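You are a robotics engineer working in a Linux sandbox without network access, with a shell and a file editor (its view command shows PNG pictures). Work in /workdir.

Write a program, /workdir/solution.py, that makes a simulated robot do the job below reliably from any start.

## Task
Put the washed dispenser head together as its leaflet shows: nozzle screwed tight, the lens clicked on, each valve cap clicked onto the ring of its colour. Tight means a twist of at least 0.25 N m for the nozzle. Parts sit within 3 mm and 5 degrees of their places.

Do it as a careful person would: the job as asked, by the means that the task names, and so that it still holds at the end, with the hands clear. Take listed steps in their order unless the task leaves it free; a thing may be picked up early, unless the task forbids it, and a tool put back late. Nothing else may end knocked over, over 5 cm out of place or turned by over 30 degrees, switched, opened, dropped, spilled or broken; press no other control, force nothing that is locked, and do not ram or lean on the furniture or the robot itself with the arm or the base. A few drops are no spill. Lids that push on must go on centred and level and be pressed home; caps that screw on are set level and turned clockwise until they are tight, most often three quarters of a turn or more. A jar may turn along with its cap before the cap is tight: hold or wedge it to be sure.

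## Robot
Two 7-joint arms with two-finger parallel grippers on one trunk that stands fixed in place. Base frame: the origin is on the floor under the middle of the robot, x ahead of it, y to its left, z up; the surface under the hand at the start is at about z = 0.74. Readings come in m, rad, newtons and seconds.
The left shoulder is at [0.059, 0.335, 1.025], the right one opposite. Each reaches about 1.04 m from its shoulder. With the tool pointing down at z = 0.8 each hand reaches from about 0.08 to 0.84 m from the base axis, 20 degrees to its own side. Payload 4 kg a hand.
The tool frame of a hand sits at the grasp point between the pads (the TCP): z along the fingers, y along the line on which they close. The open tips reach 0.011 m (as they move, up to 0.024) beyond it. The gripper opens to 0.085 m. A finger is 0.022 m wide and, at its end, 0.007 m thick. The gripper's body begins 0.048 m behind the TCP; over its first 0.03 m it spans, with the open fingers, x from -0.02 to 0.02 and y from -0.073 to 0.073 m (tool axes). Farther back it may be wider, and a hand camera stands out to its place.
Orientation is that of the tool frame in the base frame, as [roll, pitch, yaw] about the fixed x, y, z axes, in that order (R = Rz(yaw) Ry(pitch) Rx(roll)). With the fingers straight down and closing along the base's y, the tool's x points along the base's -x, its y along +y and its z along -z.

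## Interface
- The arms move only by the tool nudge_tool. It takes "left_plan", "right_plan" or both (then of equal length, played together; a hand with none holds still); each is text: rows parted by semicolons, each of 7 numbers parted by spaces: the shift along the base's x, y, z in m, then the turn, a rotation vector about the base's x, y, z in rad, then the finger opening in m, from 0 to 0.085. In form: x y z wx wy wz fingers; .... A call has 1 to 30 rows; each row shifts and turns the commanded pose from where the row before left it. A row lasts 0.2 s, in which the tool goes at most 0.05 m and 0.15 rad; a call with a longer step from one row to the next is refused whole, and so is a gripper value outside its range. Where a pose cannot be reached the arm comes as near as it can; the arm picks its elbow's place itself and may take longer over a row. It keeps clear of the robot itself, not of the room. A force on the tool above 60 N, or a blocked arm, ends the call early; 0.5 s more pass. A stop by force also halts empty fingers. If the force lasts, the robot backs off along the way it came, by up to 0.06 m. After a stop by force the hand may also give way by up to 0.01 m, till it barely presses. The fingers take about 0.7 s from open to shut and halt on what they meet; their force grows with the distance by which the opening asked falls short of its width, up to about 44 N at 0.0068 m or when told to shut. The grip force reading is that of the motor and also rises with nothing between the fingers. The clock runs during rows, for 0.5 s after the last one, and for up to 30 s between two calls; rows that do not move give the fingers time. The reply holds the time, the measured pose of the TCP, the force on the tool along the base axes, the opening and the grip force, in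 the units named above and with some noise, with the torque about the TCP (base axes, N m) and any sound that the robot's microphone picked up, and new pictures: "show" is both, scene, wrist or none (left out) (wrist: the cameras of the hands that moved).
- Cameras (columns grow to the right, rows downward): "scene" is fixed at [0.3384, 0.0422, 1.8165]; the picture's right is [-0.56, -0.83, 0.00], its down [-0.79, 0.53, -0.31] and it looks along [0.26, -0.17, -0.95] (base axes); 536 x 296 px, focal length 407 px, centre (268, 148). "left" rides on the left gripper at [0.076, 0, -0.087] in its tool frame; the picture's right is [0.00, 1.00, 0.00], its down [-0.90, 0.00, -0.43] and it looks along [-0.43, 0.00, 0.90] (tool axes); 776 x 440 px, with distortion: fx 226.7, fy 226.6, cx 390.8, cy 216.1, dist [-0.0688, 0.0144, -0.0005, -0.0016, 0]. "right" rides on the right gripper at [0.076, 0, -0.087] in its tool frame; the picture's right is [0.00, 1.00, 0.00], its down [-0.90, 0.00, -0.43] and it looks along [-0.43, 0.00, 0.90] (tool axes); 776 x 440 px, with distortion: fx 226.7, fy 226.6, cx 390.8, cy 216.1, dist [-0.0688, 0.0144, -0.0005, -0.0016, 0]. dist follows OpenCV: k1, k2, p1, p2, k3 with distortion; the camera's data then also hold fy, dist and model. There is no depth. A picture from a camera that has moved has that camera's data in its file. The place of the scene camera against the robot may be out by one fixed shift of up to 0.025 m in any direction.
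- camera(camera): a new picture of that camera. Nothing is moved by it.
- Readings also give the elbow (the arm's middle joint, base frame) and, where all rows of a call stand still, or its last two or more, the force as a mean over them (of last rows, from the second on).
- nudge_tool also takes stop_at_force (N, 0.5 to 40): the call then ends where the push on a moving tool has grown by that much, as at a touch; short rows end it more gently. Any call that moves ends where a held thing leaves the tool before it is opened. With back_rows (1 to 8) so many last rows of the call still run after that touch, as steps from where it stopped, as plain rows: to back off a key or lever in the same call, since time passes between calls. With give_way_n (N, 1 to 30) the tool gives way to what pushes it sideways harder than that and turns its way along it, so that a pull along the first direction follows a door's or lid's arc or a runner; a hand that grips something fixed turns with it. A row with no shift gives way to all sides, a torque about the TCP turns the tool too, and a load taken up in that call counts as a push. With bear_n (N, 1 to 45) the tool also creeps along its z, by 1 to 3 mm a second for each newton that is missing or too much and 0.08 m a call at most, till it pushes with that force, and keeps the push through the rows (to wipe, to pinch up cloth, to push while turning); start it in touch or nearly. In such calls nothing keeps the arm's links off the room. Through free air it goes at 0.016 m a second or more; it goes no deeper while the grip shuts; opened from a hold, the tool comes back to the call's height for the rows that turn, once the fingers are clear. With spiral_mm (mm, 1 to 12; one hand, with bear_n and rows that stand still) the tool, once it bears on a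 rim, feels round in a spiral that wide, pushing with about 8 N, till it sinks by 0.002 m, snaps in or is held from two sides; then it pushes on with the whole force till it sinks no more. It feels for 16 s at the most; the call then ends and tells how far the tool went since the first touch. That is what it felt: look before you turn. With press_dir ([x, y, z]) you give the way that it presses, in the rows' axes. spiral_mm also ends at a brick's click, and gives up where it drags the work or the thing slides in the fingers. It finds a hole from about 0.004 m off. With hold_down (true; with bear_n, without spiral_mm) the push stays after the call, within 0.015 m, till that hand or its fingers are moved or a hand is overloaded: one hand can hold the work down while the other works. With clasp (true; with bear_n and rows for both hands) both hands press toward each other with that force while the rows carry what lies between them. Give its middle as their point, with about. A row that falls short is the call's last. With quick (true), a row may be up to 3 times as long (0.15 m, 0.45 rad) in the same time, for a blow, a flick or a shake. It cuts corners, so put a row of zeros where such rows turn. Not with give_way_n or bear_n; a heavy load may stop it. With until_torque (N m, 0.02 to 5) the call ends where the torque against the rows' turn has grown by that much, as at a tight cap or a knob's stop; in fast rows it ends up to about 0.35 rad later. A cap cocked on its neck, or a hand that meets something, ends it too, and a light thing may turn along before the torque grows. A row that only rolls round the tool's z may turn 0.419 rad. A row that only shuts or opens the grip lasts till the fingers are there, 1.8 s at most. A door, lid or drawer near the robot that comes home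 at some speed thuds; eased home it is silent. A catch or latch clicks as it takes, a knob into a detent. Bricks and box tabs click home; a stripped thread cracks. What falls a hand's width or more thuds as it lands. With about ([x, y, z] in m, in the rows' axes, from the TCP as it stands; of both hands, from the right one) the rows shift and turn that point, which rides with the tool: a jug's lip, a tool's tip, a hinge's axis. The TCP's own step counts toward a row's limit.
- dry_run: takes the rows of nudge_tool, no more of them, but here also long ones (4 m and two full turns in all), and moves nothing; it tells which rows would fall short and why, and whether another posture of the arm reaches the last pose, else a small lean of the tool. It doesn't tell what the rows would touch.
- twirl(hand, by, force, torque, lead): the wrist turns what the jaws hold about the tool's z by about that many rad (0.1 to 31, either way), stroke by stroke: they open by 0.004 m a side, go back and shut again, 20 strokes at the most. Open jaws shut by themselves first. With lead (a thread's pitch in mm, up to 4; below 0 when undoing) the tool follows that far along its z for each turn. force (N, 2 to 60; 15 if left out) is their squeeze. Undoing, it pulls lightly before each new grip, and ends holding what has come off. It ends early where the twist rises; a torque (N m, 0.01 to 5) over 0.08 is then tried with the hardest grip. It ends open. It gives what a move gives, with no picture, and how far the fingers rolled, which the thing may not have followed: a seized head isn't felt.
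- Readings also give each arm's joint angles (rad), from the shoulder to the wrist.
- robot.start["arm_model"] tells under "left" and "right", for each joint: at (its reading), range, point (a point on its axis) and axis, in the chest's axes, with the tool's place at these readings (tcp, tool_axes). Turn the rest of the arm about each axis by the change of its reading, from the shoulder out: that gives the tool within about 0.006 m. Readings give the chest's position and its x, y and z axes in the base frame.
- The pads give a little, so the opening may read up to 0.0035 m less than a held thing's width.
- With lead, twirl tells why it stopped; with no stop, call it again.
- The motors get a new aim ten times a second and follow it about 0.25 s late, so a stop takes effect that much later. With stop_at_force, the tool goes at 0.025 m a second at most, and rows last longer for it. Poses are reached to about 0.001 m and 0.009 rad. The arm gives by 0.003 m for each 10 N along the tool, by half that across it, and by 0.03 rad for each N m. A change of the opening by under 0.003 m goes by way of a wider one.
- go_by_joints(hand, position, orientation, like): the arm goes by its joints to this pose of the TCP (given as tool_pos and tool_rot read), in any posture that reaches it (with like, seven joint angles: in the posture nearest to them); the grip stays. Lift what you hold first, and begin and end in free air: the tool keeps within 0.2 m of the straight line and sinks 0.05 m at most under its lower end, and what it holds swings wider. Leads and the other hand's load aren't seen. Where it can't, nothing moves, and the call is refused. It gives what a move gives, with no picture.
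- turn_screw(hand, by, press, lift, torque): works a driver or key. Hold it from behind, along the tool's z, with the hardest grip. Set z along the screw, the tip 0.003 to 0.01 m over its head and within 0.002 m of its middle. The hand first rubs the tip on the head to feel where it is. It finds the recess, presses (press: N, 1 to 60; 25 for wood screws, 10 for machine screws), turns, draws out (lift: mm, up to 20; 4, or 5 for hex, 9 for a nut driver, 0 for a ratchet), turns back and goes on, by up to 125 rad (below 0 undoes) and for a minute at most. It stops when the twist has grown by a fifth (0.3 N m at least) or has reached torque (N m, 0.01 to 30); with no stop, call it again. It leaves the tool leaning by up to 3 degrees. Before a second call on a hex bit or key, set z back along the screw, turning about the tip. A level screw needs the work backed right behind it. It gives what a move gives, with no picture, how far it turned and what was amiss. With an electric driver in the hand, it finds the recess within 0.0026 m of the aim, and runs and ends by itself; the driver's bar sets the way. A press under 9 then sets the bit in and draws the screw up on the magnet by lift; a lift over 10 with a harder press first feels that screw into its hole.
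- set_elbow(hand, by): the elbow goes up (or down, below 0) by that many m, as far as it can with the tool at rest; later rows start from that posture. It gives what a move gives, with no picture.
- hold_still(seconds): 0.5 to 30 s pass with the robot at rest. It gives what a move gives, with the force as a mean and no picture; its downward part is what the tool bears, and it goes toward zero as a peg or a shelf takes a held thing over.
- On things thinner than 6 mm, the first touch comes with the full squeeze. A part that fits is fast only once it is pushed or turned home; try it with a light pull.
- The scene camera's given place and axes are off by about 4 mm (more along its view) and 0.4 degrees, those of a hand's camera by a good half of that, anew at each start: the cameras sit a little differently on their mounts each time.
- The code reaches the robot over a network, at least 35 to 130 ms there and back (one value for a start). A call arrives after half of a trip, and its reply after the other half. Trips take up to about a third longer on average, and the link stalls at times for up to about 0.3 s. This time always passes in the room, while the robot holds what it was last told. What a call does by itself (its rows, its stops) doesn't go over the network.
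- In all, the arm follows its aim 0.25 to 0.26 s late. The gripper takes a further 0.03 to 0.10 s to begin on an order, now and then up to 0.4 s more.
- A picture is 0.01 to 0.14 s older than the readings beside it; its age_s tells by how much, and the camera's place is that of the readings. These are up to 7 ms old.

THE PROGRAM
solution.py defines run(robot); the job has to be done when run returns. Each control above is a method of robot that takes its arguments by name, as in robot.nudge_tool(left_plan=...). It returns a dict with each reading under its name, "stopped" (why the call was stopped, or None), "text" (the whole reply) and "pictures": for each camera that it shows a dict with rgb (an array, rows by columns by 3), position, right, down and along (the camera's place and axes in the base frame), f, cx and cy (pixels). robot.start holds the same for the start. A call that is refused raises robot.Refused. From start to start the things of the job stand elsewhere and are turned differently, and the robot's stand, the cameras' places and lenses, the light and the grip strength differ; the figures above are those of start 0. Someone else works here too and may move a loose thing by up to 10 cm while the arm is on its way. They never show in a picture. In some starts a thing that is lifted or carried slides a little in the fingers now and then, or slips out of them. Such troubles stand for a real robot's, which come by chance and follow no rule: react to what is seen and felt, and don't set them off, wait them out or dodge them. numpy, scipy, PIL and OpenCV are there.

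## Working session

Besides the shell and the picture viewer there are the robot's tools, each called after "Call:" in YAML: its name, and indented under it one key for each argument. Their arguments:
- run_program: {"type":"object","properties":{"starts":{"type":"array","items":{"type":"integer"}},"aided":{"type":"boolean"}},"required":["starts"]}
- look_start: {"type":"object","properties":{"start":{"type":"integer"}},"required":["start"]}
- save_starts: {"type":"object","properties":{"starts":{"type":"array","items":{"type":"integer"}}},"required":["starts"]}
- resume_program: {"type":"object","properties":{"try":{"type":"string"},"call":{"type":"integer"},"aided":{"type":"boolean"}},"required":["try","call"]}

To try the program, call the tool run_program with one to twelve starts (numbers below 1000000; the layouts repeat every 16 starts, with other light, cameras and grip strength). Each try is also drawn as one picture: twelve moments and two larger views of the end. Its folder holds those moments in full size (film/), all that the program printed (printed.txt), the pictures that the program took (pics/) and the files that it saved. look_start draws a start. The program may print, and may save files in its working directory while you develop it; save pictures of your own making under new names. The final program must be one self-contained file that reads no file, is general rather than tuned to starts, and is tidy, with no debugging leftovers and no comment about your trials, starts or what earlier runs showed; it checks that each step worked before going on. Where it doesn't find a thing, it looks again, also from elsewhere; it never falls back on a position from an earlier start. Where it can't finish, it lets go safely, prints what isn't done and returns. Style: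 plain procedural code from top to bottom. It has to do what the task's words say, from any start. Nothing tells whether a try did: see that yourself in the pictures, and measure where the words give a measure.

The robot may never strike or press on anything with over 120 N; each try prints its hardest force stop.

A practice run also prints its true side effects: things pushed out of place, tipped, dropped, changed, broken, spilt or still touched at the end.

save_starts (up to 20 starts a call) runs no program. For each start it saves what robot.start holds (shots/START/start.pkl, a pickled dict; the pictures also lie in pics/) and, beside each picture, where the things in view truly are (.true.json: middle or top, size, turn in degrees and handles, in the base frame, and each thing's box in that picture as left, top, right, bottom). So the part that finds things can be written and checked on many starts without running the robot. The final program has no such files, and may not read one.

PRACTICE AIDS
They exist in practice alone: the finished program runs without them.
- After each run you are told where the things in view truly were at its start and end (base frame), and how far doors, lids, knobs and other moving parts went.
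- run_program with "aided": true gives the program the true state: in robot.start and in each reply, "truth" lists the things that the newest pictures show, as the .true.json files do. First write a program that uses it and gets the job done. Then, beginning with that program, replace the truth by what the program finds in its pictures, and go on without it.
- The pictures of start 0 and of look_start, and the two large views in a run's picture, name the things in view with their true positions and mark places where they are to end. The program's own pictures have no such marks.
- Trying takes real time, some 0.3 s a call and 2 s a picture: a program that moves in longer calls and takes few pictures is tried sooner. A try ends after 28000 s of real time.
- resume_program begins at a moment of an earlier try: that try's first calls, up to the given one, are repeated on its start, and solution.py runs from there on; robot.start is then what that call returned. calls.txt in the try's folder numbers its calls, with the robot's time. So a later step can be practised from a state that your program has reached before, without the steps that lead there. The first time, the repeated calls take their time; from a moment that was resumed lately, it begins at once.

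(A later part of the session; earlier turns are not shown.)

```bash
cd /workdir/dev; ls; wc -l *.py; cat t42.py
```

```text
base.py
build.py
caps.pkl
data.py
ed.py
geo.py
lib.py
main.py
motion.py
old
parts.py
plan.py
rec.py
show.py
summ.py
t1.py
t10.py
t11.py
t12.py
t13.py
t14.py
t15.py
t16.py
t17.py
t18.py
t19.py
t2.py
t20.py
t21.py
t22.py
t23.py
t24.py
t25.py
t26.py
t27.py
t28.py
t29.py
t3.py
t30.py
t31.py
t32.py
t33.py
t34.py
t35.py
t36.py
t37.py
t38.py
t39.py
t4.py
t40.py
t41.py
t42.py
t5.py
t6.py
t7.py
t8.py
t9.py
vision.py
x0.pkl
    67 base.py
     9 build.py
    23 data.py
     2 ed.py
    43 geo.py
    53 lib.py
   434 main.py
   184 motion.py
   284 parts.py
   198 plan.py
    43 rec.py
    17 show.py
    18 summ.py
     7 t1.py
    15 t10.py
    18 t11.py
    16 t12.py
    13 t13.py
    19 t14.py
    14 t15.py
    16 t16.py
    20 t17.py
    16 t18.py
     6 t19.py
    28 t2.py
    15 t20.py
    20 t21.py
     8 t22.py
    12 t23.py
    11 t24.py
    14 t25.py
    23 t26.py
    22 t27.py
    13 t28.py
    13 t29.py
    13 t3.py
    16 t30.py
    13 t31.py
    21 t32.py
     8 t33.py
    11 t34.py
    14 t35.py
    15 t36.py
    17 t37.py
    23 t38.py
    16 t39.py
    18 t4.py
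    15 t40.py
    11 t41.py
     5 t42.py
    13 t5.py
    17 t6.py
    40 t7.py
    19 t8.py
    21 t9.py
   196 vision.py
  2236 total
from lib import *
state.update(head=None,map=None,surveys=0,hand=None,opening={},loose=[],fitted=[])
def travel(hand,p): print(hand,p,'cam',(p[:3]+attitude(*p[3:])@CAMERA_PLACE),'strain %.1f'%strain(hand,p))
def take_picture(hand): pass
survey()
```

```bash
cd /workdir/dev; cat main.py
```

```text
# ---------------------------------------------------------------- looking around

def look_down(hand, point, yaw, height=0.0):
    """A picture from as nearly above a point, and as near to the yaw, as the hand safely gets."""
    yaws, short, lean = np.reshape(np.meshgrid(yaw + YAWS, (0.0, 0.04, 0.08, 0.12), (0.0, -0.45)), (3, -1))
    poses = poses_from(point - attitude(yaws, lean) @ CAMERA_PLACE - short[:, None] * heading(yaws), yaws, lean)
    poses[:, 2] = np.maximum(cruise_height(poses), state["table"] + height)
    costs = strain(hand, poses) / 3 + 5 * crowding(poses, WIDE_OPEN) + 2 * np.abs(unwind(yaws - yaw, 0)) + 40 * short + 15 * np.abs(lean)
    travel(hand, wound(hand, poses[costs.argmin()]))
    return take_picture(hand)


def look_from(hand, stations):
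    """Pictures from above each of the stations, looking away from the robot, but back at it from the farthest ones."""
    state["opening"][hand] = WIDE_OPEN
    points = np.c_[stations, np.zeros(len(stations))]
    return [look_down(hand, point, middle_yaw(hand, point) - 2.3 * SIDE[hand] * (point[0] < 0.72), 0.19) for point in points]


def survey():
    """Pictures of the whole table by both hands, each time from somewhat other places."""
    state["tag"] = "survey"  #D
    shift = 0.03 * np.sin(2.0 * state["surveys"])
    state["surveys"] += 1
    rows = (0.35, 0.48, 0.61)
    stations = np.array([(x, 0.38) for x in rows] + [(0.78, 0.42), (0.78, 0.24), (0.76, 0.06)] + [(x, 0.12) for x in rows[::-1]])
    hands = sorted(HANDS, key=lambda hand: hand != state["hand"])
    return [view for hand in hands for view in look_from(hand, (stations - (abs(shift), shift)) * (1, SIDE[hand]))]


def note_parts(views, low, high, support):
    """Replaces what is known of the loose parts between two corners by what the pictures show."""
    kinds = list(dict.fromkeys(kind for kind, _ in state["to do"]))
    found = find_parts(views, kinds, np.array(low), np.array(high), support)
    for part in found:
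        part["trust"] -= sum(doubt for place, doubt in state["doubts"] if np.linalg.norm((part["middle"] - place)[:2]) < 0.015)
    found = [part for part in found if part["trust"] > 0.5 and all(gap_between(part, other) > -0.004 for other in state["fitted"])]
    kept = [part for part in state["loose"] if support > state["table"] or np.any(part["middle"][:2] < low) or np.any(part["middle"][:2] > high)]
    state["loose"] = found + [part for part in kept if all(gap_between(part, other) > -0.004 for other in found if other["trust"] > part["trust"] - 1)]
    note("found", [brief(part) for part in found])  #D


def take_stock(views):
    note_parts(views, (0.26, -0.64), (0.9, 0.64), state["table"])
    map_obstacles(views, believed())


def look_around(point):
    """Looks anew at the parts near a point."""
    state["tag"] = "around"  #D
    hand = state["hand"] if SIDE[state["hand"]] * point[1] > -0.08 else HANDS[int(point[1] < 0)]
    stations = np.clip(point[:2] + np.array([(-0.12, 0.0), (-0.02, 0.08), (-0.02, -0.08), (0.05, 0.0)]), (0.31, -0.48), (0.7, 0.48))
    views = look_from(hand, stations)
    note_parts(views, point[:2] - 0.14, point[:2] + 0.14, state["table"])
    return views


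def search_everywhere():
    """Looks for missing parts on the whole table, and then on the head and its plate."""
    take_stock(survey())
    if len([part for part in believed() if part["trust"] > 2.5]) < len(state["to do"]):
        views = look_around(state["head"])
        for support in (state["head"][2], state["table"] + PLATE_HEIGHT):
            note_parts(views, state["head"][:2] - 0.1, state["head"][:2] + 0.1, support)


def feel_top(hand, pose, opening, lowest, force=3.0):
    """Lowers the finger tips from a pose until they touch or are at the lowest height; gives the height of their middle."""
    move(hand, pose)
    set_fingers(hand, opening)
    drop = tip_reach(opening) * np.cos(pose[4])
    lower(hand, lowest + drop, force, gently=0.024)
    return reading(hand, "tool_pos")[2] - drop


def locate_head():
    """Finds the head, feels for its height, and fits its pose and the cameras' mountings to close pictures. Gives the survey."""
    for _ in range(3):
        views = survey()
        head = find_head(views)
        if head is not None:
            break
    else:
        raise RuntimeError("the dispenser head was not found")
    state["head"] = head
    state["tag"] = "head"  #D
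    close = [view for view in views if np.linalg.norm((eye(view) - head[:3])[:2] + (0.1, 0)) < 0.22]
    for hand in sorted(HANDS, key=lambda hand: hand != state["hand"]):
        state["opening"][hand] = WIDE_OPEN
        poses = poses_from(head[:3] + 0.06 * UP, middle_yaw(hand, head[:3]) + SIDE[hand] * np.array([-2.2, -0.8, 0.6, 2.0]), 0.0)
        poses[:, :3] += 0.02 * heading(middle_yaw(hand, head[:3]) - SIDE[hand] * 2.8 + np.pi)
        travel(hand, poses[0])
        for pose in poses:
            move(hand, pose)
            close.append(take_picture(hand))
    bare = head[:3] + RING_CIRCLE * heading(head[3] + SIDE[hand] * np.pi / 2)
    top = feel_top(hand, np.r_[bare[:2], poses[-1, 2:]], 0.0, head[2] - 0.018)
    if abs(top - head[2]) > 0.012:
        raise RuntimeError("the top of the dispenser head could not be felt")
    state["table"] = top - HEAD_HEIGHT
    state["head"], agreement = calibrate(close, np.r_[head[:2], top, head[3]])
    note("head", state["head"] * 1000, agreement)  #D
    if agreement < 0.4:
        raise RuntimeError("the rings of the dispenser head could not be made out")
    return views


# ---------------------------------------------------------------- handling a part

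CLICK_FORCE = {"cap": 20.0, "lens": 8.0}
THREAD_LENGTH = 0.006
SEATED = 0.0018


def forget(part):
    state["loose"] = [other for other in state["loose"] if other is not part]


def lose(part, reason, doubt=1.0):
    """Gives up a part that is not what or where it was thought to be; it will be looked for."""
    forget(part)
    state["doubts"].append((part["middle"], doubt))
    state["missing at"] = part["middle"]
    raise RuntimeError(reason)


def look_again(part, view):
    """Sharpens the pose of a part by one more close picture; if that does not show it, the part counts as gone."""
    seen = match([view], match([view], part, 0.0042, 0.0007), 0.0006, 0.0002)
    note("seen", brief(seen))  #D
    if seen["score"] < max(0.2 if part["trust"] > 2.5 else 0.3, part.get("score", 0.0) / 3):
        lose(part, "it is not where it was seen")
    part["views"] = part.get("views", []) + [view]
    part.update(refine(part["views"], dict(part, middle=seen["middle"])))


def inspect(plan):
    """Looks at a part from above, and at one that lies also from both ends, to learn exactly where and how it rests."""
    state["tag"] = "A"  #D
    hand, part = plan["hand"], plan["part"]
    look_again(part, look_down(hand, part["middle"], plan["pick"][3]))
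    if lies(part):
        state["tag"] = "E"  #D
        state["opening"][hand] = WIDE_OPEN
        ends = tilt_and_direction(part)[1] + np.array([0.0, np.pi])
        part["views"] += [look_down(hand, part["middle"] - 0.13 * heading(yaw), yaw) for yaw in ends]
    part.update(right_way_round(part["views"], part))
    if lies(part):
        part.update(propped(part["views"], part))
        note("lying", brief(part), [hollowness(part["views"], part, end) for end in (1, -1)])  #D
    if part["kind"] == "gasket" and abs(part["support"] - state["table"] - GASKET_REST) < 0.001:
        part["rails"] = rail_direction(part["views"], part)
        state["rest"] = resting("gasket", part["middle"] - (HEIGHT["gasket"] + GASKET_REST / 2) * UP)


def pick_up(plan):
    """Takes a part, looking once more on the way down and before the fingers close."""
    hand, part, way = plan["hand"], plan["part"], plan["way"]
    first_direction = tilt_and_direction(part)[1]

    def aim():
        turned = unwind(tilt_and_direction(part)[1] - first_direction, 0) if lies(part) else 0.0
        return grip_poses(part, way, plan["pick"][3] + turned)[0]

    state["tag"] = "B"  #D
    state["opening"][hand] = plan["width"] + FINGER_PLAY
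    travel(hand, aim())
    move(hand, at_height(aim(), max(state["table"] + 0.115, aim()[2] + 0.05)))
    look_again(part, take_picture(hand))
    move(hand, at_height(aim(), pose_of(hand)[2]))
    if lower(hand, aim()[2], force=5.0):
        lose(part, "the fingers met something on the way down", doubt=0.3)
    state["tag"] = "C"  #D
    look_again(part, take_picture(hand))
    move(hand, aim())
    set_fingers(hand, 0.0)
    forget(part)
    gap = reading(hand, "finger_gap")
    if abs(gap - plan["width"]) > 0.004:
        set_fingers(hand, min(max(gap, plan["width"]) + FINGER_PLAY, WIDE_OPEN))
        lose(part, "the fingers did not close on it")
    held = state["held"] = in_hand(part, *tool_frame(hand), plan["width"])
    held["middle"][1] = 0.0
    note("held", held["middle"] * 1000, held["axis"], gap * 1000)  #D
    if play(hand, [np.r_[0.004 * UP, 0, 0, 0]] * 2, stop_at_force=12.0):
        let_go(hand)
        lose(part, "it is stuck fast")


def let_go(hand):
    set_fingers(hand, min(state["held"]["width"] + FINGER_PLAY, WIDE_OPEN))
    state["held"] = None


def put_down(hand, spot, yaw, lean):
    """Sets the held part down on the table, by feel."""
    held = state["held"]
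    pose = release_poses(held, spot, state["table"], yaw, lean)
    travel(hand, pose)
    lower(hand, pose[2] - 0.015, force=3.0, gently=0.025)
    position, axes = tool_frame(hand)
    part = dict(held, middle=position + axes @ held["middle"], axis=axes @ held["axis"])
    tilt, direction = tilt_and_direction(part)
    tilt = min(np.radians(KINDS[held["kind"]]["rests"]), key=lambda rest: abs(rest - tilt))
    let_go(hand)
    state["loose"].append(dict(resting(held["kind"], np.r_[part["middle"][:2], state["table"]], tilt, direction), colour=held["colour"], trust=5.0))
    move(hand, at_height(pose_of(hand), cruise_height(pose)))


def put_aside(hand):
    """Sets the held part down in a free spot, the way it hangs."""
    here, spots = pose_of(hand), free_spots()
    poses = wound(hand, release_poses(state["held"], spots[:, None], state["table"], YAWS, here[4]))
    costs = crowding(poses, state["held"]["width"] + FINGER_PLAY) + strain(hand, poses) + np.linalg.norm(poses - here, axis=-1)
    spot, yaw = np.unravel_index(costs.argmin(), costs.shape)
    put_down(hand, spots[spot], *poses[spot, yaw, 3:])


def has_slid(hand):
    """Whether a picture shows the held part elsewhere in the fingers than it was taken."""
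    state["tag"] = "H"  #D
    view, held = take_picture(hand), state["held"]
    position, axes = tool_frame(hand)
    part = dict(held, middle=position + axes @ held["middle"], axis=axes @ held["axis"])
    ray = (part["middle"] - eye(view)) / np.linalg.norm(part["middle"] - eye(view))
    aslant = np.cross(axes[:, 1], ray)
    stayed = match([view], part, 0.0005, 0.00025, np.array([aslant, 4 * ray, UP]))
    moved = match([view], part, 0.012, 0.0004, np.array([aslant, ray / 2, UP]))
    note("slid?", stayed["score"], moved["score"], (moved["middle"] - part["middle"]) @ aslant * 1000, (moved["middle"] - part["middle"]) @ axes * 1000)  #D
    return moved["score"] > stayed["score"] + 0.12 and abs((moved["middle"] - part["middle"]) @ aslant) > 0.001


def insert(plan):
    """Brings the held part to its seat and lets it go there."""
    hand, held, seat = plan["hand"], state["held"], plan["spot"]
    fit = FITS[held["kind"]]
    foot = held["middle"] - held["axis"] * HEIGHT[held["kind"]] / 2
    pose = release_poses(held, seat, plan["floor"], plan["release"][3], np.arctan2(-held["axis"][0], -held["axis"][2]))
    at_mouth = state["head"][2] + fit["mouth"] - attitude(*pose[3:])[2] @ foot
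    travel(hand, pose)
    if state["slides"] < 3 and has_slid(hand):
        state["slides"] += 1
        print(f"{held['kind']}: it has slid in the fingers")
        return put_aside(hand)
    if lower(hand, at_mouth + 0.021):
        raise RuntimeError("something is in the way of its seat")
    move(hand, at_height(pose, at_mouth + 0.018))
    state["clicked"] = False
    centre_over(hand, foot, seat, sink=0.015)
    note("centred", (tool_frame(hand)[0] + tool_frame(hand)[1] @ foot - seat) * 1000)  #D
    entered = max(at_mouth - 0.005, pose[2] + 0.0015)
    for force in (3.0, 6.0):
        if not lower(hand, pose[2], force, gently=0.05) or pose_of(hand)[2] < entered:
            break
    note("down", force, (tool_frame(hand)[0] + tool_frame(hand)[1] @ foot - seat) * 1000, (pose_of(hand)[2] - pose[2]) * 1000, reading(hand, "contact_force"))  #D
    for _ in range(2):
        if pose_of(hand)[2] > entered + 0.0007:
            nudge(hand, [STILL] * 3, bear_n=8, spiral_mm=4, press_dir=[0, 0, -1])
            note("spiral raw", state["reply"]["stopped"])  #D
            nudge(hand, [STILL] * 3, give_way_n=2)
            note("spiral", (tool_frame(hand)[0] + tool_frame(hand)[1] @ foot - seat) * 1000)  #D
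    if pose_of(hand)[2] > entered + 0.001:
        raise RuntimeError("it does not go into its seat")
    if held["kind"] in CLICK_FORCE:
        lower(hand, pose[2] - 0.015, CLICK_FORCE[held["kind"]], gently=0.05)
        note("pressed", (pose_of(hand)[2] - pose[2]) * 1000, state["clicked"])  #D
    let_go(hand)
    state["at seat"] = True


def screw_nozzle(turns):
    """Turns the nozzle by so many turns, back if below 0, or until it is tight; tells whether it got tight."""
    head, way = state["head"], np.sign(turns)
    poses = {hand: np.r_[head[:2], head[2] + 0.038, middle_yaw(hand, head[:3]), 0.0] for hand in HANDS}
    hand = min(HANDS, key=lambda hand: strain(hand, poses[hand]) + 3 * (hand != state["hand"]))
    state["opening"][hand] = 2 * RADIUS["nozzle"] + FINGER_PLAY
    travel(hand, poses[hand])
    if lower(hand, poses[hand][2] + 0.001):
        return False
    centre_over(hand, np.zeros(3), head[:3])
    for _ in range(abs(turns)):
        reply = state["reply"] = state["robot"].twirl(hand=hand, by=way * 2 * np.pi, force=30, torque=0.45, lead=way * 2.0)
        note("twirl", reply["stopped"])  #D
        if reply["stopped"]:
            break
    set_fingers(hand, state["opening"][hand])
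    return "rose to the torque asked for" in reply["text"]


def seating_error(hand, kind, seat, force=3.0):
    """How far a part stands proud of its seat when the finger tips press on it; well below 0 if there is none."""
    here = pose_of(hand)
    tips = np.r_[seat[:2], state["head"][2] + FITS[kind]["mouth"] + HEIGHT[kind] + 0.006]
    above = np.r_[tips - tip_reach(FITS[kind]["probe"]) * attitude(*here[3:])[:, 2], here[3:]]
    expected = seat[2] + HEIGHT[kind] + min(PAD_HALF_WIDTH, PROFILE[kind][-1, 0]) * abs(np.sin(here[4]))
    move(hand, at_height(here, above[2]))
    top = feel_top(hand, above, FITS[kind]["probe"], expected - 0.008 - force / 2000, force)
    note("felt", kind, force, (top - expected) * 1000, state["clicked"])  #D
    return top - expected


def make_fast(sort, seat):
    """Screws or presses home the part that was left at its seat, and feels that it sits there. One that does not is loose again."""
    kind = sort[0]
    tight = kind != "nozzle" or screw_nozzle(6)
    error = seating_error(state["hand"], kind, seat)
    unclicked = kind in CLICK_FORCE and not state["clicked"]
    if kind != "nozzle" and error > (-SEATED if unclicked else SEATED):
        error = seating_error(state["hand"], kind, seat, CLICK_FORCE.get(kind, 8.0))
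    state["at seat"] = False
    if error < -SEATED:
        state["missing at"] = seat
        raise RuntimeError("it is not in its seat")
    if error > SEATED or not tight:
        if kind == "nozzle":
            screw_nozzle(-4)
            error = seating_error(state["hand"], kind, seat)
        support = state["head"][2] + FITS[kind]["floor"]
        state["loose"].append(dict(resting(kind, seat + error * UP), support=support, colour=sort[1], trust=9.0))
        raise RuntimeError("it does not sit fast in its seat")
    state["fitted"].append(resting(kind, seat))
    if "rest" in state:
        state["fitted"].append(state.pop("rest"))


def choose_plan(sort, seat):
    """The best plan for one of the loose parts of a sort that the arms can follow."""
    parts = [part for part in believed() if (part["kind"], part["colour"]) == sort]
    if not parts:
        state["missing at"] = "anywhere"
        raise RuntimeError("none is in sight")
    plans = [plan for part in parts for plan in plans_for(part, seat)]
    plans.sort(key=lambda plan: plan["cost"] + 5 * max(3 - plan["part"]["trust"], 0) - ("views" in plan["part"]))
    for plan in plans[:40]:
        if plan["cost"] < 300 and ("views" not in plan["part"] or within_reach(plan)):
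            note("plan", plan["hand"], round(plan["cost"], 1), brief(plan["part"]), plan["pick"], plan["release"], plan["to_seat"])  #D
            return plan
    for part in parts:
        forget(part)
    raise RuntimeError("neither hand can take it")


def empty_hand():
    """Puts down what is still held after a mishap. What has slipped out right over its seat is felt for there first."""
    hand, held = state["hand"], state["held"]
    if not held:
        return
    play(hand, [STILL] * 3)
    if reading(hand, "finger_gap") > held["width"] - 0.008:
        return put_aside(hand)
    position, axes = tool_frame(hand)
    state["held"], state["missing at"] = None, position
    over_seat = np.linalg.norm((position + axes @ held["middle"] - state["seat"])[:2]) < 0.012
    if over_seat and seating_error(hand, held["kind"], state["seat"]) > -SEATED:
        state["at seat"], state["missing at"] = True, None


def look_for_missing():
    """Looks for a part that went missing: near where it was, or else everywhere."""
    place, state["missing at"] = state["missing at"], None
    if isinstance(place, str):
        search_everywhere()
    elif place is not None:
        look_around(place)


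def install(sort, place):
    """Fits one part of a sort at a place of the head, and tells whether it sits there in the end."""
    kind = sort[0]
    seat = place + FITS[kind]["seat"] * UP
    state.update(seat=seat, slides=0, mishaps=[])
    most_surveys = state["surveys"] + 4
    for _ in range(30):
        if state["surveys"] > most_surveys:
            break
        try:
            empty_hand()
            look_for_missing()
            if state["at seat"]:
                make_fast(sort, seat)
                return True
            plan = choose_plan(sort, seat + THREAD_LENGTH * UP * (kind == "nozzle"))
            if "views" not in plan["part"]:
                inspect(plan)
                continue
            pick_up(plan)
            if plan["to_seat"]:
                insert(plan)
            else:
                put_down(plan["hand"], plan["spot"], *plan["release"][3:])
        except (RuntimeError, state["robot"].Refused) as mishap:
            print(f"{kind}: {str(mishap).split(';')[0]}")
            state["mishaps"].append(pose_of(state["hand"]))
    return False


# ---------------------------------------------------------------- the job

def run(robot):
    robot = _Recorder(robot)  #D
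    start = robot.start
    state.update(robot=robot, reply=start, hand=None, held=None, head=None, map=None, table=0.74, surveys=0, loose=[], fitted=[], doubts=[])
    state.update({"missing at": None, "at seat": False, "clicked": False, "opening": dict.fromkeys(HANDS, WIDE_OPEN),
                  "shoulder": {hand: np.array(start["chest position"]) + start["arm_model"][hand]["point"][1] for hand in HANDS},
                  "mount": {hand: mounting(start["pictures"][hand], *tool_frame(hand)) for hand in HANDS}})
    rings = ("orange", "red", "yellow", "blue")
    steps = [(kind, None, "boss") for kind in ("gasket", "diffuser", "nozzle")]
    steps += [(kind, None, ring) for kind in ("sleeve", "piston") for ring in rings]
    steps += [("cap", ring, ring) for ring in rings] + [("lens", None, "post")]
    state["to do"] = [step[:2] for step in steps]
    try:
        for hand in HANDS:
            park(hand)
        take_stock(locate_head())
        head = state["head"]
        places = {"boss": head[:3], "post": head[:3] - POST_CIRCLE * heading(head[3]), **{ring: ring_place(head, ring) for ring in rings}}
        for kind, colour, place in steps:
            if not install((kind, colour), places[place]):
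                break
            state["to do"].pop(0)
    except Exception as mishap:
        print(mishap)
        import traceback; note(traceback.format_exc())  #D
    for _ in range(3):
        try:
            empty_hand()
            park(state["hand"] or HANDS[0])
            break
        except (RuntimeError, robot.Refused) as mishap:
            print(mishap)
    left = [f"{kind} ({place})" for kind, _, place in steps[len(steps) - len(state["to do"]):]]
    print("Not done: " + ", ".join(left) if left else "The dispenser head is together.")
```

```bash
cd /workdir/dev; cat motion.py; cat vision.py
```

```text
"""Puts the washed dispenser head together in the order of its leaflet.

A hand's pose is an array (x, y, z, yaw, lean): the fingers close across the heading yaw and lean forward along it.
A part is a dict with its kind, its colour, its middle and its axis, which points from its foot to its top.
A step that goes wrong raises RuntimeError; the part is then put down or looked for, and tried again.
"""
import cv2
import numpy as np
from scipy import ndimage
from scipy.optimize import least_squares
from scipy.spatial.transform import Rotation

HANDS = ("left", "right")
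SIDE = {"left": 1.0, "right": -1.0}
UP = np.array([0.0, 0.0, 1.0])
STILL = np.zeros(6)
WIDE_OPEN = 0.085
CAMERA_PLACE = np.array([0.076, 0.0, -0.087])
WRIST_TO_TCP = 0.3095
PAD_HALF_WIDTH = 0.011
PARKED_JOINTS = [-1.3, 0.4, -0.9, 2.1, 0.4, 0.9, 1.8]
state = {}


# ---------------------------------------------------------------- moving the hands

def heading(angle):
    return np.stack([np.cos(angle), np.sin(angle), np.zeros_like(angle)], -1)


def unwind(angle, near):
    return near + (angle - near + np.pi) % (2 * np.pi) - np.pi


def attitude(yaw, lean):
    """The tool's axes as the columns of a matrix."""
    ahead, cosine, sine = heading(yaw), np.cos(lean)[..., None], np.sin(lean)[..., None]
    return np.stack([-cosine * ahead - sine * UP, np.cross(UP, ahead), sine * ahead - cosine * UP], -1)


def poses_from(positions, yaws, lean):
    return np.stack(np.broadcast_arrays(*np.moveaxis(positions, -1, 0), yaws, lean), -1)


def at_height(pose, z):
    return np.r_[pose[:2], z, pose[3:]]


def tip_reach(opening):
    """How far the finger tips reach beyond the TCP."""
    return np.sqrt(0.0575 ** 2 - (0.037 - (0.0854 - opening) / 2) ** 2) - 0.0334


def tip_drop(opening, lean):
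    """How far the lowest corner of the finger tips lies below the TCP."""
    return tip_reach(opening) * np.cos(lean) + PAD_HALF_WIDTH * np.abs(np.sin(lean))


def reading(hand, name):
    return np.array(state["reply"][f"{hand}_{name}"], float)


def tool_frame(hand):
    return reading(hand, "tool_pos"), Rotation.from_euler("xyz", reading(hand, "tool_rot")).as_matrix()


def middle_yaw(hand, positions):
    """The yaw at which the wrist is in the middle of its range."""
    offset = positions - state["shoulder"][hand]
    return np.arctan2(offset[..., 1], offset[..., 0]) + SIDE[hand] * 2.8


def pose_of(hand):
    position, axes = tool_frame(hand)
    rough = middle_yaw(hand, position - WRIST_TO_TCP * axes[:, 2]) - SIDE[hand] * reading(hand, "joint angles")[6]
    yaw = unwind(np.arctan2(-axes[0, 1], axes[1, 1]), rough)
    return np.r_[position, yaw, np.arctan2(axes[:, 2] @ heading(yaw), -axes[2, 2])]


def rows_text(hand, steps):
    return "; ".join(" ".join(f"{value:.5f}" for value in (*step, state["opening"][hand])) for step in steps)


def nudge(hand, steps, **options):
    reply = state["reply"] = state["robot"].nudge_tool(**{f"{hand}_plan": rows_text(hand, steps)}, **options)
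    state["clicked"] |= "snap" in reply["text"]
    return reply


def play(hand, steps, **options):
    """Runs the steps, and tells whether a touch that was asked for ended them."""
    for first in range(0, len(steps), 30):
        reply = nudge(hand, steps[first:first + 30], **options)
        if reply["stopped"] and "as was asked" in reply["stopped"]:
            return True
        if reply["stopped"]:
            raise RuntimeError(reply["stopped"])
    return False


def steps_through(hand, poses, stride=0.045, twist=0.13):
    """Steps that lead from where the hand is through the poses."""
    here, axes, steps = pose_of(hand), tool_frame(hand)[1], []
    for goal in poses:
        change = goal - here
        count = max(1, np.ceil(np.linalg.norm(change[:3]) / stride), np.ceil(np.linalg.norm(change[3:]) / twist))
        for share in np.arange(1, count + 1) / count:
            following = attitude(*(here + share * change)[3:])
            steps.append(np.r_[change[:3] / count, Rotation.from_matrix(following @ axes.T).as_rotvec()])
            axes = following
        here = goal
    return steps


def move(hand, *poses):
    """Takes a hand through the poses, with a second go at the last one if it falls short."""
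    for way in (poses, poses[-1:]):
        play(hand, steps_through(hand, way))
        if np.all(np.abs(pose_of(hand) - poses[-1]) < (0.006, 0.006, 0.006, 0.06, 0.06)):
            return
    raise RuntimeError("the hand could not reach its aim")


def set_fingers(hand, opening):
    state["opening"][hand] = opening
    play(hand, [STILL])


def lower(hand, z, force=4.0, gently=0.0):
    """Lowers the TCP to the height z, slowly over the last stretch, and tells whether a touch stopped it."""
    way = reading(hand, "tool_pos")[2] - z
    steps = []
    for length, stride in ((way - gently, 0.04), (min(gently, way), 0.002)):
        count = int(np.ceil(length / stride))
        steps += [np.r_[-UP * length / count, 0, 0, 0] for _ in range(count)]
    return play(hand, steps, stop_at_force=force)


def centre_over(hand, held_point, target, sink=0.0):
    """Sinks a little, or until a touch, while a point that rides with the tool is kept above a target.

    The corrections grow ever smaller, which evens out the play of the joints.
    """
    for share in 1 / np.arange(2, 7):
        position, axes = tool_frame(hand)
        if play(hand, [np.r_[share * (target - position - axes @ held_point)[:2], -sink / 5, 0, 0, 0]], stop_at_force=5.0):
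            return


def cruise_height(position):
    """The height of the TCP at which the hand and its load pass over everything."""
    distance = 0.0 if state["head"] is None else np.linalg.norm(position[..., :2] - state["head"][:2], axis=-1)
    return state["table"] + np.interp(distance, (0.16, 0.26), (0.185, 0.135))


def route(start, goal):
    """Poses that lead up, across and down to the goal; long ways and turns keep back from what stands behind the head."""
    corners = [start, goal]
    if state["head"] is not None and abs(goal[1] - start[1]) + 0.1 * np.abs(goal[3:] - start[3:]).sum() > 0.1:
        corners[1:1] = [np.r_[min(pose[0], state["head"][0] + 0.07), pose[1:]] for pose in corners]
    poses = [start]
    for first, second in zip(corners, corners[1:]):
        if np.abs(second - first).max() > 1e-6:
            poses += list(np.linspace(first, second, 2 + int(np.linalg.norm((second - first)[:2]) / 0.09))[1:])
    return [at_height(pose, max(pose[2], cruise_height(pose))) for pose in poses]


def park(hand):
    """Takes a hand out of the way, and its arm back into an easy posture."""
    here = pose_of(hand)
    if here[2] < state["table"] + 0.24:
        move(hand, *route(here, np.r_[min(here[0], 0.45), here[1], state["table"] + 0.26, here[3], 0.0]))
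    yaw = SIDE[hand] * 1.6
    state["reply"] = state["robot"].go_by_joints(
        hand=hand, position=[0.32, SIDE[hand] * 0.52, state["table"] + 0.28],
        orientation=list(Rotation.from_matrix(attitude(yaw, 0.0)).as_euler("xyz")), like=PARKED_JOINTS)


def travel(hand, goal):
    """Takes a hand to cruise height above a pose, after parking the other one."""
    if state["hand"] not in (None, hand):
        park(state["hand"])
    state["hand"] = hand
    move(hand, *route(pose_of(hand), goal))


# ---------------------------------------------------------------- pictures, and the head in them

HEAD_HEIGHT, PLATE_HEIGHT = 0.055, 0.008
RING_CIRCLE, RING_RADIUS, DISC_RADIUS, POST_CIRCLE = 0.054, 0.0204, 0.076, 0.061
RING_ANGLE = {"orange": -0.25 * np.pi, "blue": 0.25 * np.pi, "yellow": 0.75 * np.pi, "red": -0.75 * np.pi}
HUE = {"red": 183.0, "orange": 228.0, "yellow": 257.0, "green": 325.0, "blue": 40.0}


def mounting(picture, position, axes):
    """A hand camera's place and turn in the frame of its tool, as the robot gives them."""
    camera_axes = np.array([picture[key] for key in ("right", "down", "along")], float).T
    return np.r_[(picture["position"] - position) @ axes, Rotation.from_matrix(axes.T @ camera_axes).as_rotvec()]


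def eye(view):
    return view["position"] + view["axes"] @ state["mount"][view["hand"]][:3]


def project(view, points, mount=None):
    mount = state["mount"][view["hand"]] if mount is None else mount
    local = (points - (view["position"] + view["axes"] @ mount[:3])) @ (view["axes"] @ cv2.Rodrigues(mount[3:])[0])
    depth = np.maximum(local[..., 2], 0.01)
    x, y = np.clip(local[..., 0] / depth, -3, 3), np.clip(local[..., 1] / depth, -3, 3)
    k1, k2, p1, p2, k3 = view["dist"]
    r2 = x * x + y * y
    radial = 1 + r2 * (k1 + r2 * (k2 + r2 * k3))
    return np.stack([view["f"] * (x * radial + 2 * p1 * x * y + p2 * (r2 + 2 * x * x)) + view["cx"],
                     view["fy"] * (y * radial + p1 * (r2 + 2 * y * y) + 2 * p2 * x * y) + view["cy"]], -1)


def packed(image):
    """An image with values between -8 and 8 in a form that takes little memory."""
    return np.round(image * 4096).astype(np.int16)


def sample(image, pixels):
    """The values of a packed image at the pixels."""
    flat = pixels.reshape(-1, pixels.shape[-2], 2).astype(np.float32)
    return cv2.remap(image, flat, None, cv2.INTER_LINEAR).reshape(pixels.shape[:-1] + image.shape[2:]) * np.float32(1 / 4096)


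def finger_boxes(opening):
    """Corners of boxes round the pads and links of both fingers, in the tool frame."""
    half, tip = opening / 2, tip_reach(opening)
    boxes = []
    for side in (-1, 1):
        for width, inner, outer, low, high in ((0.0115, 0.0, 0.008, 0.0, 0.012), (0.0115, 0.0, 0.014, 0.012, 0.038),
                                               (0.020, 0.002, 0.034, 0.038, 0.075)):
            boxes.append([[x, side * (half + y), tip - z] for x in (-width, width) for y in (inner, outer) for z in (low, high)])
    return np.array(boxes)


def edge_field(tone):
    """The direction of the edge at each pixel as a vector of twice its angle: near 1 long on an edge, short elsewhere."""
    dx, dy = cv2.Sobel(tone, cv2.CV_32F, 1, 0, scale=1 / 8), cv2.Sobel(tone, cv2.CV_32F, 0, 1, scale=1 / 8)
    xx, yy, xy = (cv2.transform(product, np.ones((1, 3))) for product in (dx * dx, dy * dy, dx * dy))
    norm = cv2.dilate(xx + yy, np.ones((3, 3), np.uint8)) + 0.02 ** 2
    return cv2.merge([(xx - yy) / norm, 2 * xy / norm])


def doubled(normals):
    x, y = normals[..., 0], normals[..., 1]
    return np.stack([x * x - y * y, 2 * x * y], -1)


def prepare(hand, picture, tool_position, tool_axes, opening):
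    view = {key: picture[key] for key in ("f", "cx", "cy")}
    view.update(hand=hand, position=tool_position, axes=tool_axes, fy=picture.get("fy", picture["f"]), dist=picture.get("dist", np.zeros(5)))
    rgb = picture["rgb"][:int(view["cy"] + 0.6 * view["fy"])].astype(np.float32)
    red, green, blue = cv2.split(np.log(cv2.GaussianBlur(rgb, (0, 0), 0.7) + 10.0))
    tone = np.dstack([(red + green + blue) / 3, green - red, blue - green])

    clear = np.zeros(red.shape, np.uint8)
    clear[2:int(view["cy"] + 0.55 * view["fy"]), 2:-2] = 1
    for box in finger_boxes(opening):
        corners = project(view, tool_position + box @ tool_axes.T)
        cv2.fillConvexPoly(clear, cv2.convexHull(np.round(corners).astype(np.int32)), 0)
    view["clear"] = packed(cv2.erode(clear, np.ones((5, 5), np.uint8)).astype(np.float32))

    cool = tone[(clear > 0) & (tone[..., 1] > 0.03) & (tone[..., 2] > -0.03)]
    view["table_tone"] = np.median(cool if len(cool) > 500 else tone[clear > 0], axis=0)
    view.update(rgb=packed(rgb / 64), tone=packed(tone), edges=packed(edge_field(tone) * (view["clear"] > 0)[..., None]))
    return view


def take_picture(hand):
    play(hand, [STILL], show="wrist")
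    return prepare(hand, state["reply"]["pictures"][hand], *tool_frame(hand), reading(hand, "finger_gap"))


def grid(low, high, step):
    xs, ys = np.arange(low[0], high[0], step), np.arange(low[1], high[1], step)
    return np.stack([*np.meshgrid(xs, ys, indexing="ij"), np.zeros((len(xs), len(ys)))], -1)


def view_weight(view, points):
    ray = eye(view) - points
    return (np.maximum(ray[..., 2], 0) ** 2 / (ray ** 2).sum(-1) ** 2).astype(np.float32)


def colour_match(chroma, colour):
    """How well (0 to 1) a chroma, taken against the table's, shows a paint colour."""
    miss = (np.degrees(np.arctan2(chroma[..., 1], chroma[..., 0])) - HUE[colour] + 180) % 360 - 180
    strength = np.linalg.norm(chroma, axis=-1) / (0.25 if colour == "blue" else 0.6)
    return np.exp(-(miss / (35 if colour in ("blue", "green") else 20)) ** 2) * np.clip(2 * strength - 1, 0, 1)


def fused_map(views, cells, measure):
    """A measure of the pictures at the cells of a grid, as a mean in which near and steep views count most."""
    size = cells.shape[1::-1]
    coarse = cv2.resize(cells, (size[0] // 3, size[1] // 3))
    total, weight = 0.0, 0.3
    for view in views:
        pixels = cv2.resize(project(view, coarse).astype(np.float32), size)
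        share = cv2.resize(view_weight(view, coarse), size) * sample(view["clear"], pixels)
        total, weight = total + measure(view, pixels) * share[..., None], weight + share
    return total / weight[..., None]


def ring_place(head, colour):
    return head[:3] + RING_CIRCLE * heading(head[3] + RING_ANGLE[colour])


def find_head(views):
    step = 0.002
    cells = grid((0.25, -0.5), (0.9, 0.5), step) + (state["table"] + HEAD_HEIGHT) * UP
    paint = fused_map(views, cells, lambda view, pixels: np.dstack(
        [colour_match((sample(view["tone"], pixels) - view["table_tone"])[..., 1:], colour) for colour in RING_ANGLE]))
    radius = np.hypot(*np.mgrid[-10:11, -10:11]) * step
    band = (radius > 0.012) & (radius < 0.020)
    rings = cv2.filter2D(paint.astype(np.float32), -1, band / band.sum())
    best = (0.0, None)
    for turn in np.radians(np.arange(0, 360, 3)):
        fit = sum(np.roll(rings[..., k], -np.round(RING_CIRCLE * heading(turn + angle)[:2] / step).astype(int), (0, 1))
                  for k, angle in enumerate(RING_ANGLE.values())) / 4
        if fit.max() > best[0]:
            best = (fit.max(), np.r_[cells.reshape(-1, 3)[fit.argmax()], unwind(turn, 0)])
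    return best[1] if best[0] > 0.25 else None


def across(view, points, tangents):
    """The pixels of points on an outline, and the outline's normals there."""
    pixels = project(view, points)
    along = project(view, points + 1e-4 * tangents) - pixels
    lengths = np.linalg.norm(along, axis=1) + 1e-9
    return pixels, along[:, ::-1] * [1, -1] / lengths[:, None], lengths


def edge_fit(view, points, tangents, shifts):
    """For each shift of an outline: the sum of its agreement with the picture's edges, and the count of its points in view."""
    _, normals, lengths = across(view, points, tangents)
    lengths /= lengths.max()
    pixels = project(view, points + shifts[:, None])
    return (sample(view["edges"], pixels) * doubled(normals)).sum(2) @ lengths, sample(view["clear"], pixels) @ lengths


def snap(view, points, tangents, span):
    """Where the strongest edge lies within span pixels of each point of an outline, and how far to trust it."""
    pixels, normals, _ = across(view, points, tangents)
    offsets = np.arange(-span - 2, span + 2.01, 0.125)
    lines = pixels[:, None] + offsets[:, None] * normals[:, None]
    slope = np.linalg.norm(ndimage.gaussian_filter1d(sample(view["rgb"], lines), 5, axis=1, order=1), axis=2)[:, 16:-16]
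    peak = slope.argmax(1)
    found = pixels + offsets[16 + peak, None] * normals
    agreement = (sample(view["edges"], found[None])[0] * doubled(normals)).sum(1)
    return found, normals, np.maximum(agreement, 0) * (peak > 0) * (peak < slope.shape[1] - 1)


def ring_rims(head, radius=RING_RADIUS):
    """Points and tangents of the rings' outer rims, save where they run close to the edge of the disc."""
    outward = heading(np.add.outer(head[3] + np.array(list(RING_ANGLE.values())), np.radians(np.linspace(35, 325, 40))))
    centres = np.array([ring_place(head, colour) for colour in RING_ANGLE])
    return (centres[:, None] + radius * outward).reshape(-1, 3), np.cross(UP, outward).reshape(-1, 3)


def calibrate(views, head):
    """Fits the head's pose and the error of each hand camera's mounting to the rims of the rings."""
    def misses(guess, seen):
        mounts = dict(zip(HANDS, guess[5:].reshape(2, 6)))
        result = [(guess[5:] - given) / np.tile([0.002] * 3 + [0.005] * 3, 2), [(guess[2] - head[2]) / 0.00002]]
        for view, (found, normals, trust) in zip(views, seen):
            miss = ((project(view, ring_rims(guess[:4], guess[4])[0], mounts[view["hand"]]) - found) * normals).sum(1)
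            result.append(trust * miss / (1 + (miss / 0.5) ** 2) ** 0.25 / 0.5)
        return np.concatenate(result)

    given = np.concatenate([state["mount"][hand] for hand in HANDS])
    guess = np.r_[head, RING_RADIUS, given]
    for reach in (0.007, 0.002, 0.0, 0.0):
        shifts = grid((-reach, -reach), (reach + 1e-6, reach + 1e-6), 0.0005).reshape(-1, 3)
        points, tangents = ring_rims(guess[:4], guess[4])
        seen = [snap(view, points + shifts[edge_fit(view, points, tangents, shifts)[0].argmax()], tangents, 1.5) for view in views]
        guess = least_squares(lambda x: misses(x, seen), guess, x_scale=0.001).x
        state["mount"] = dict(zip(HANDS, guess[5:].reshape(2, 6)))
    return guess[:4], np.mean([trust.mean() for _, _, trust in seen])
```

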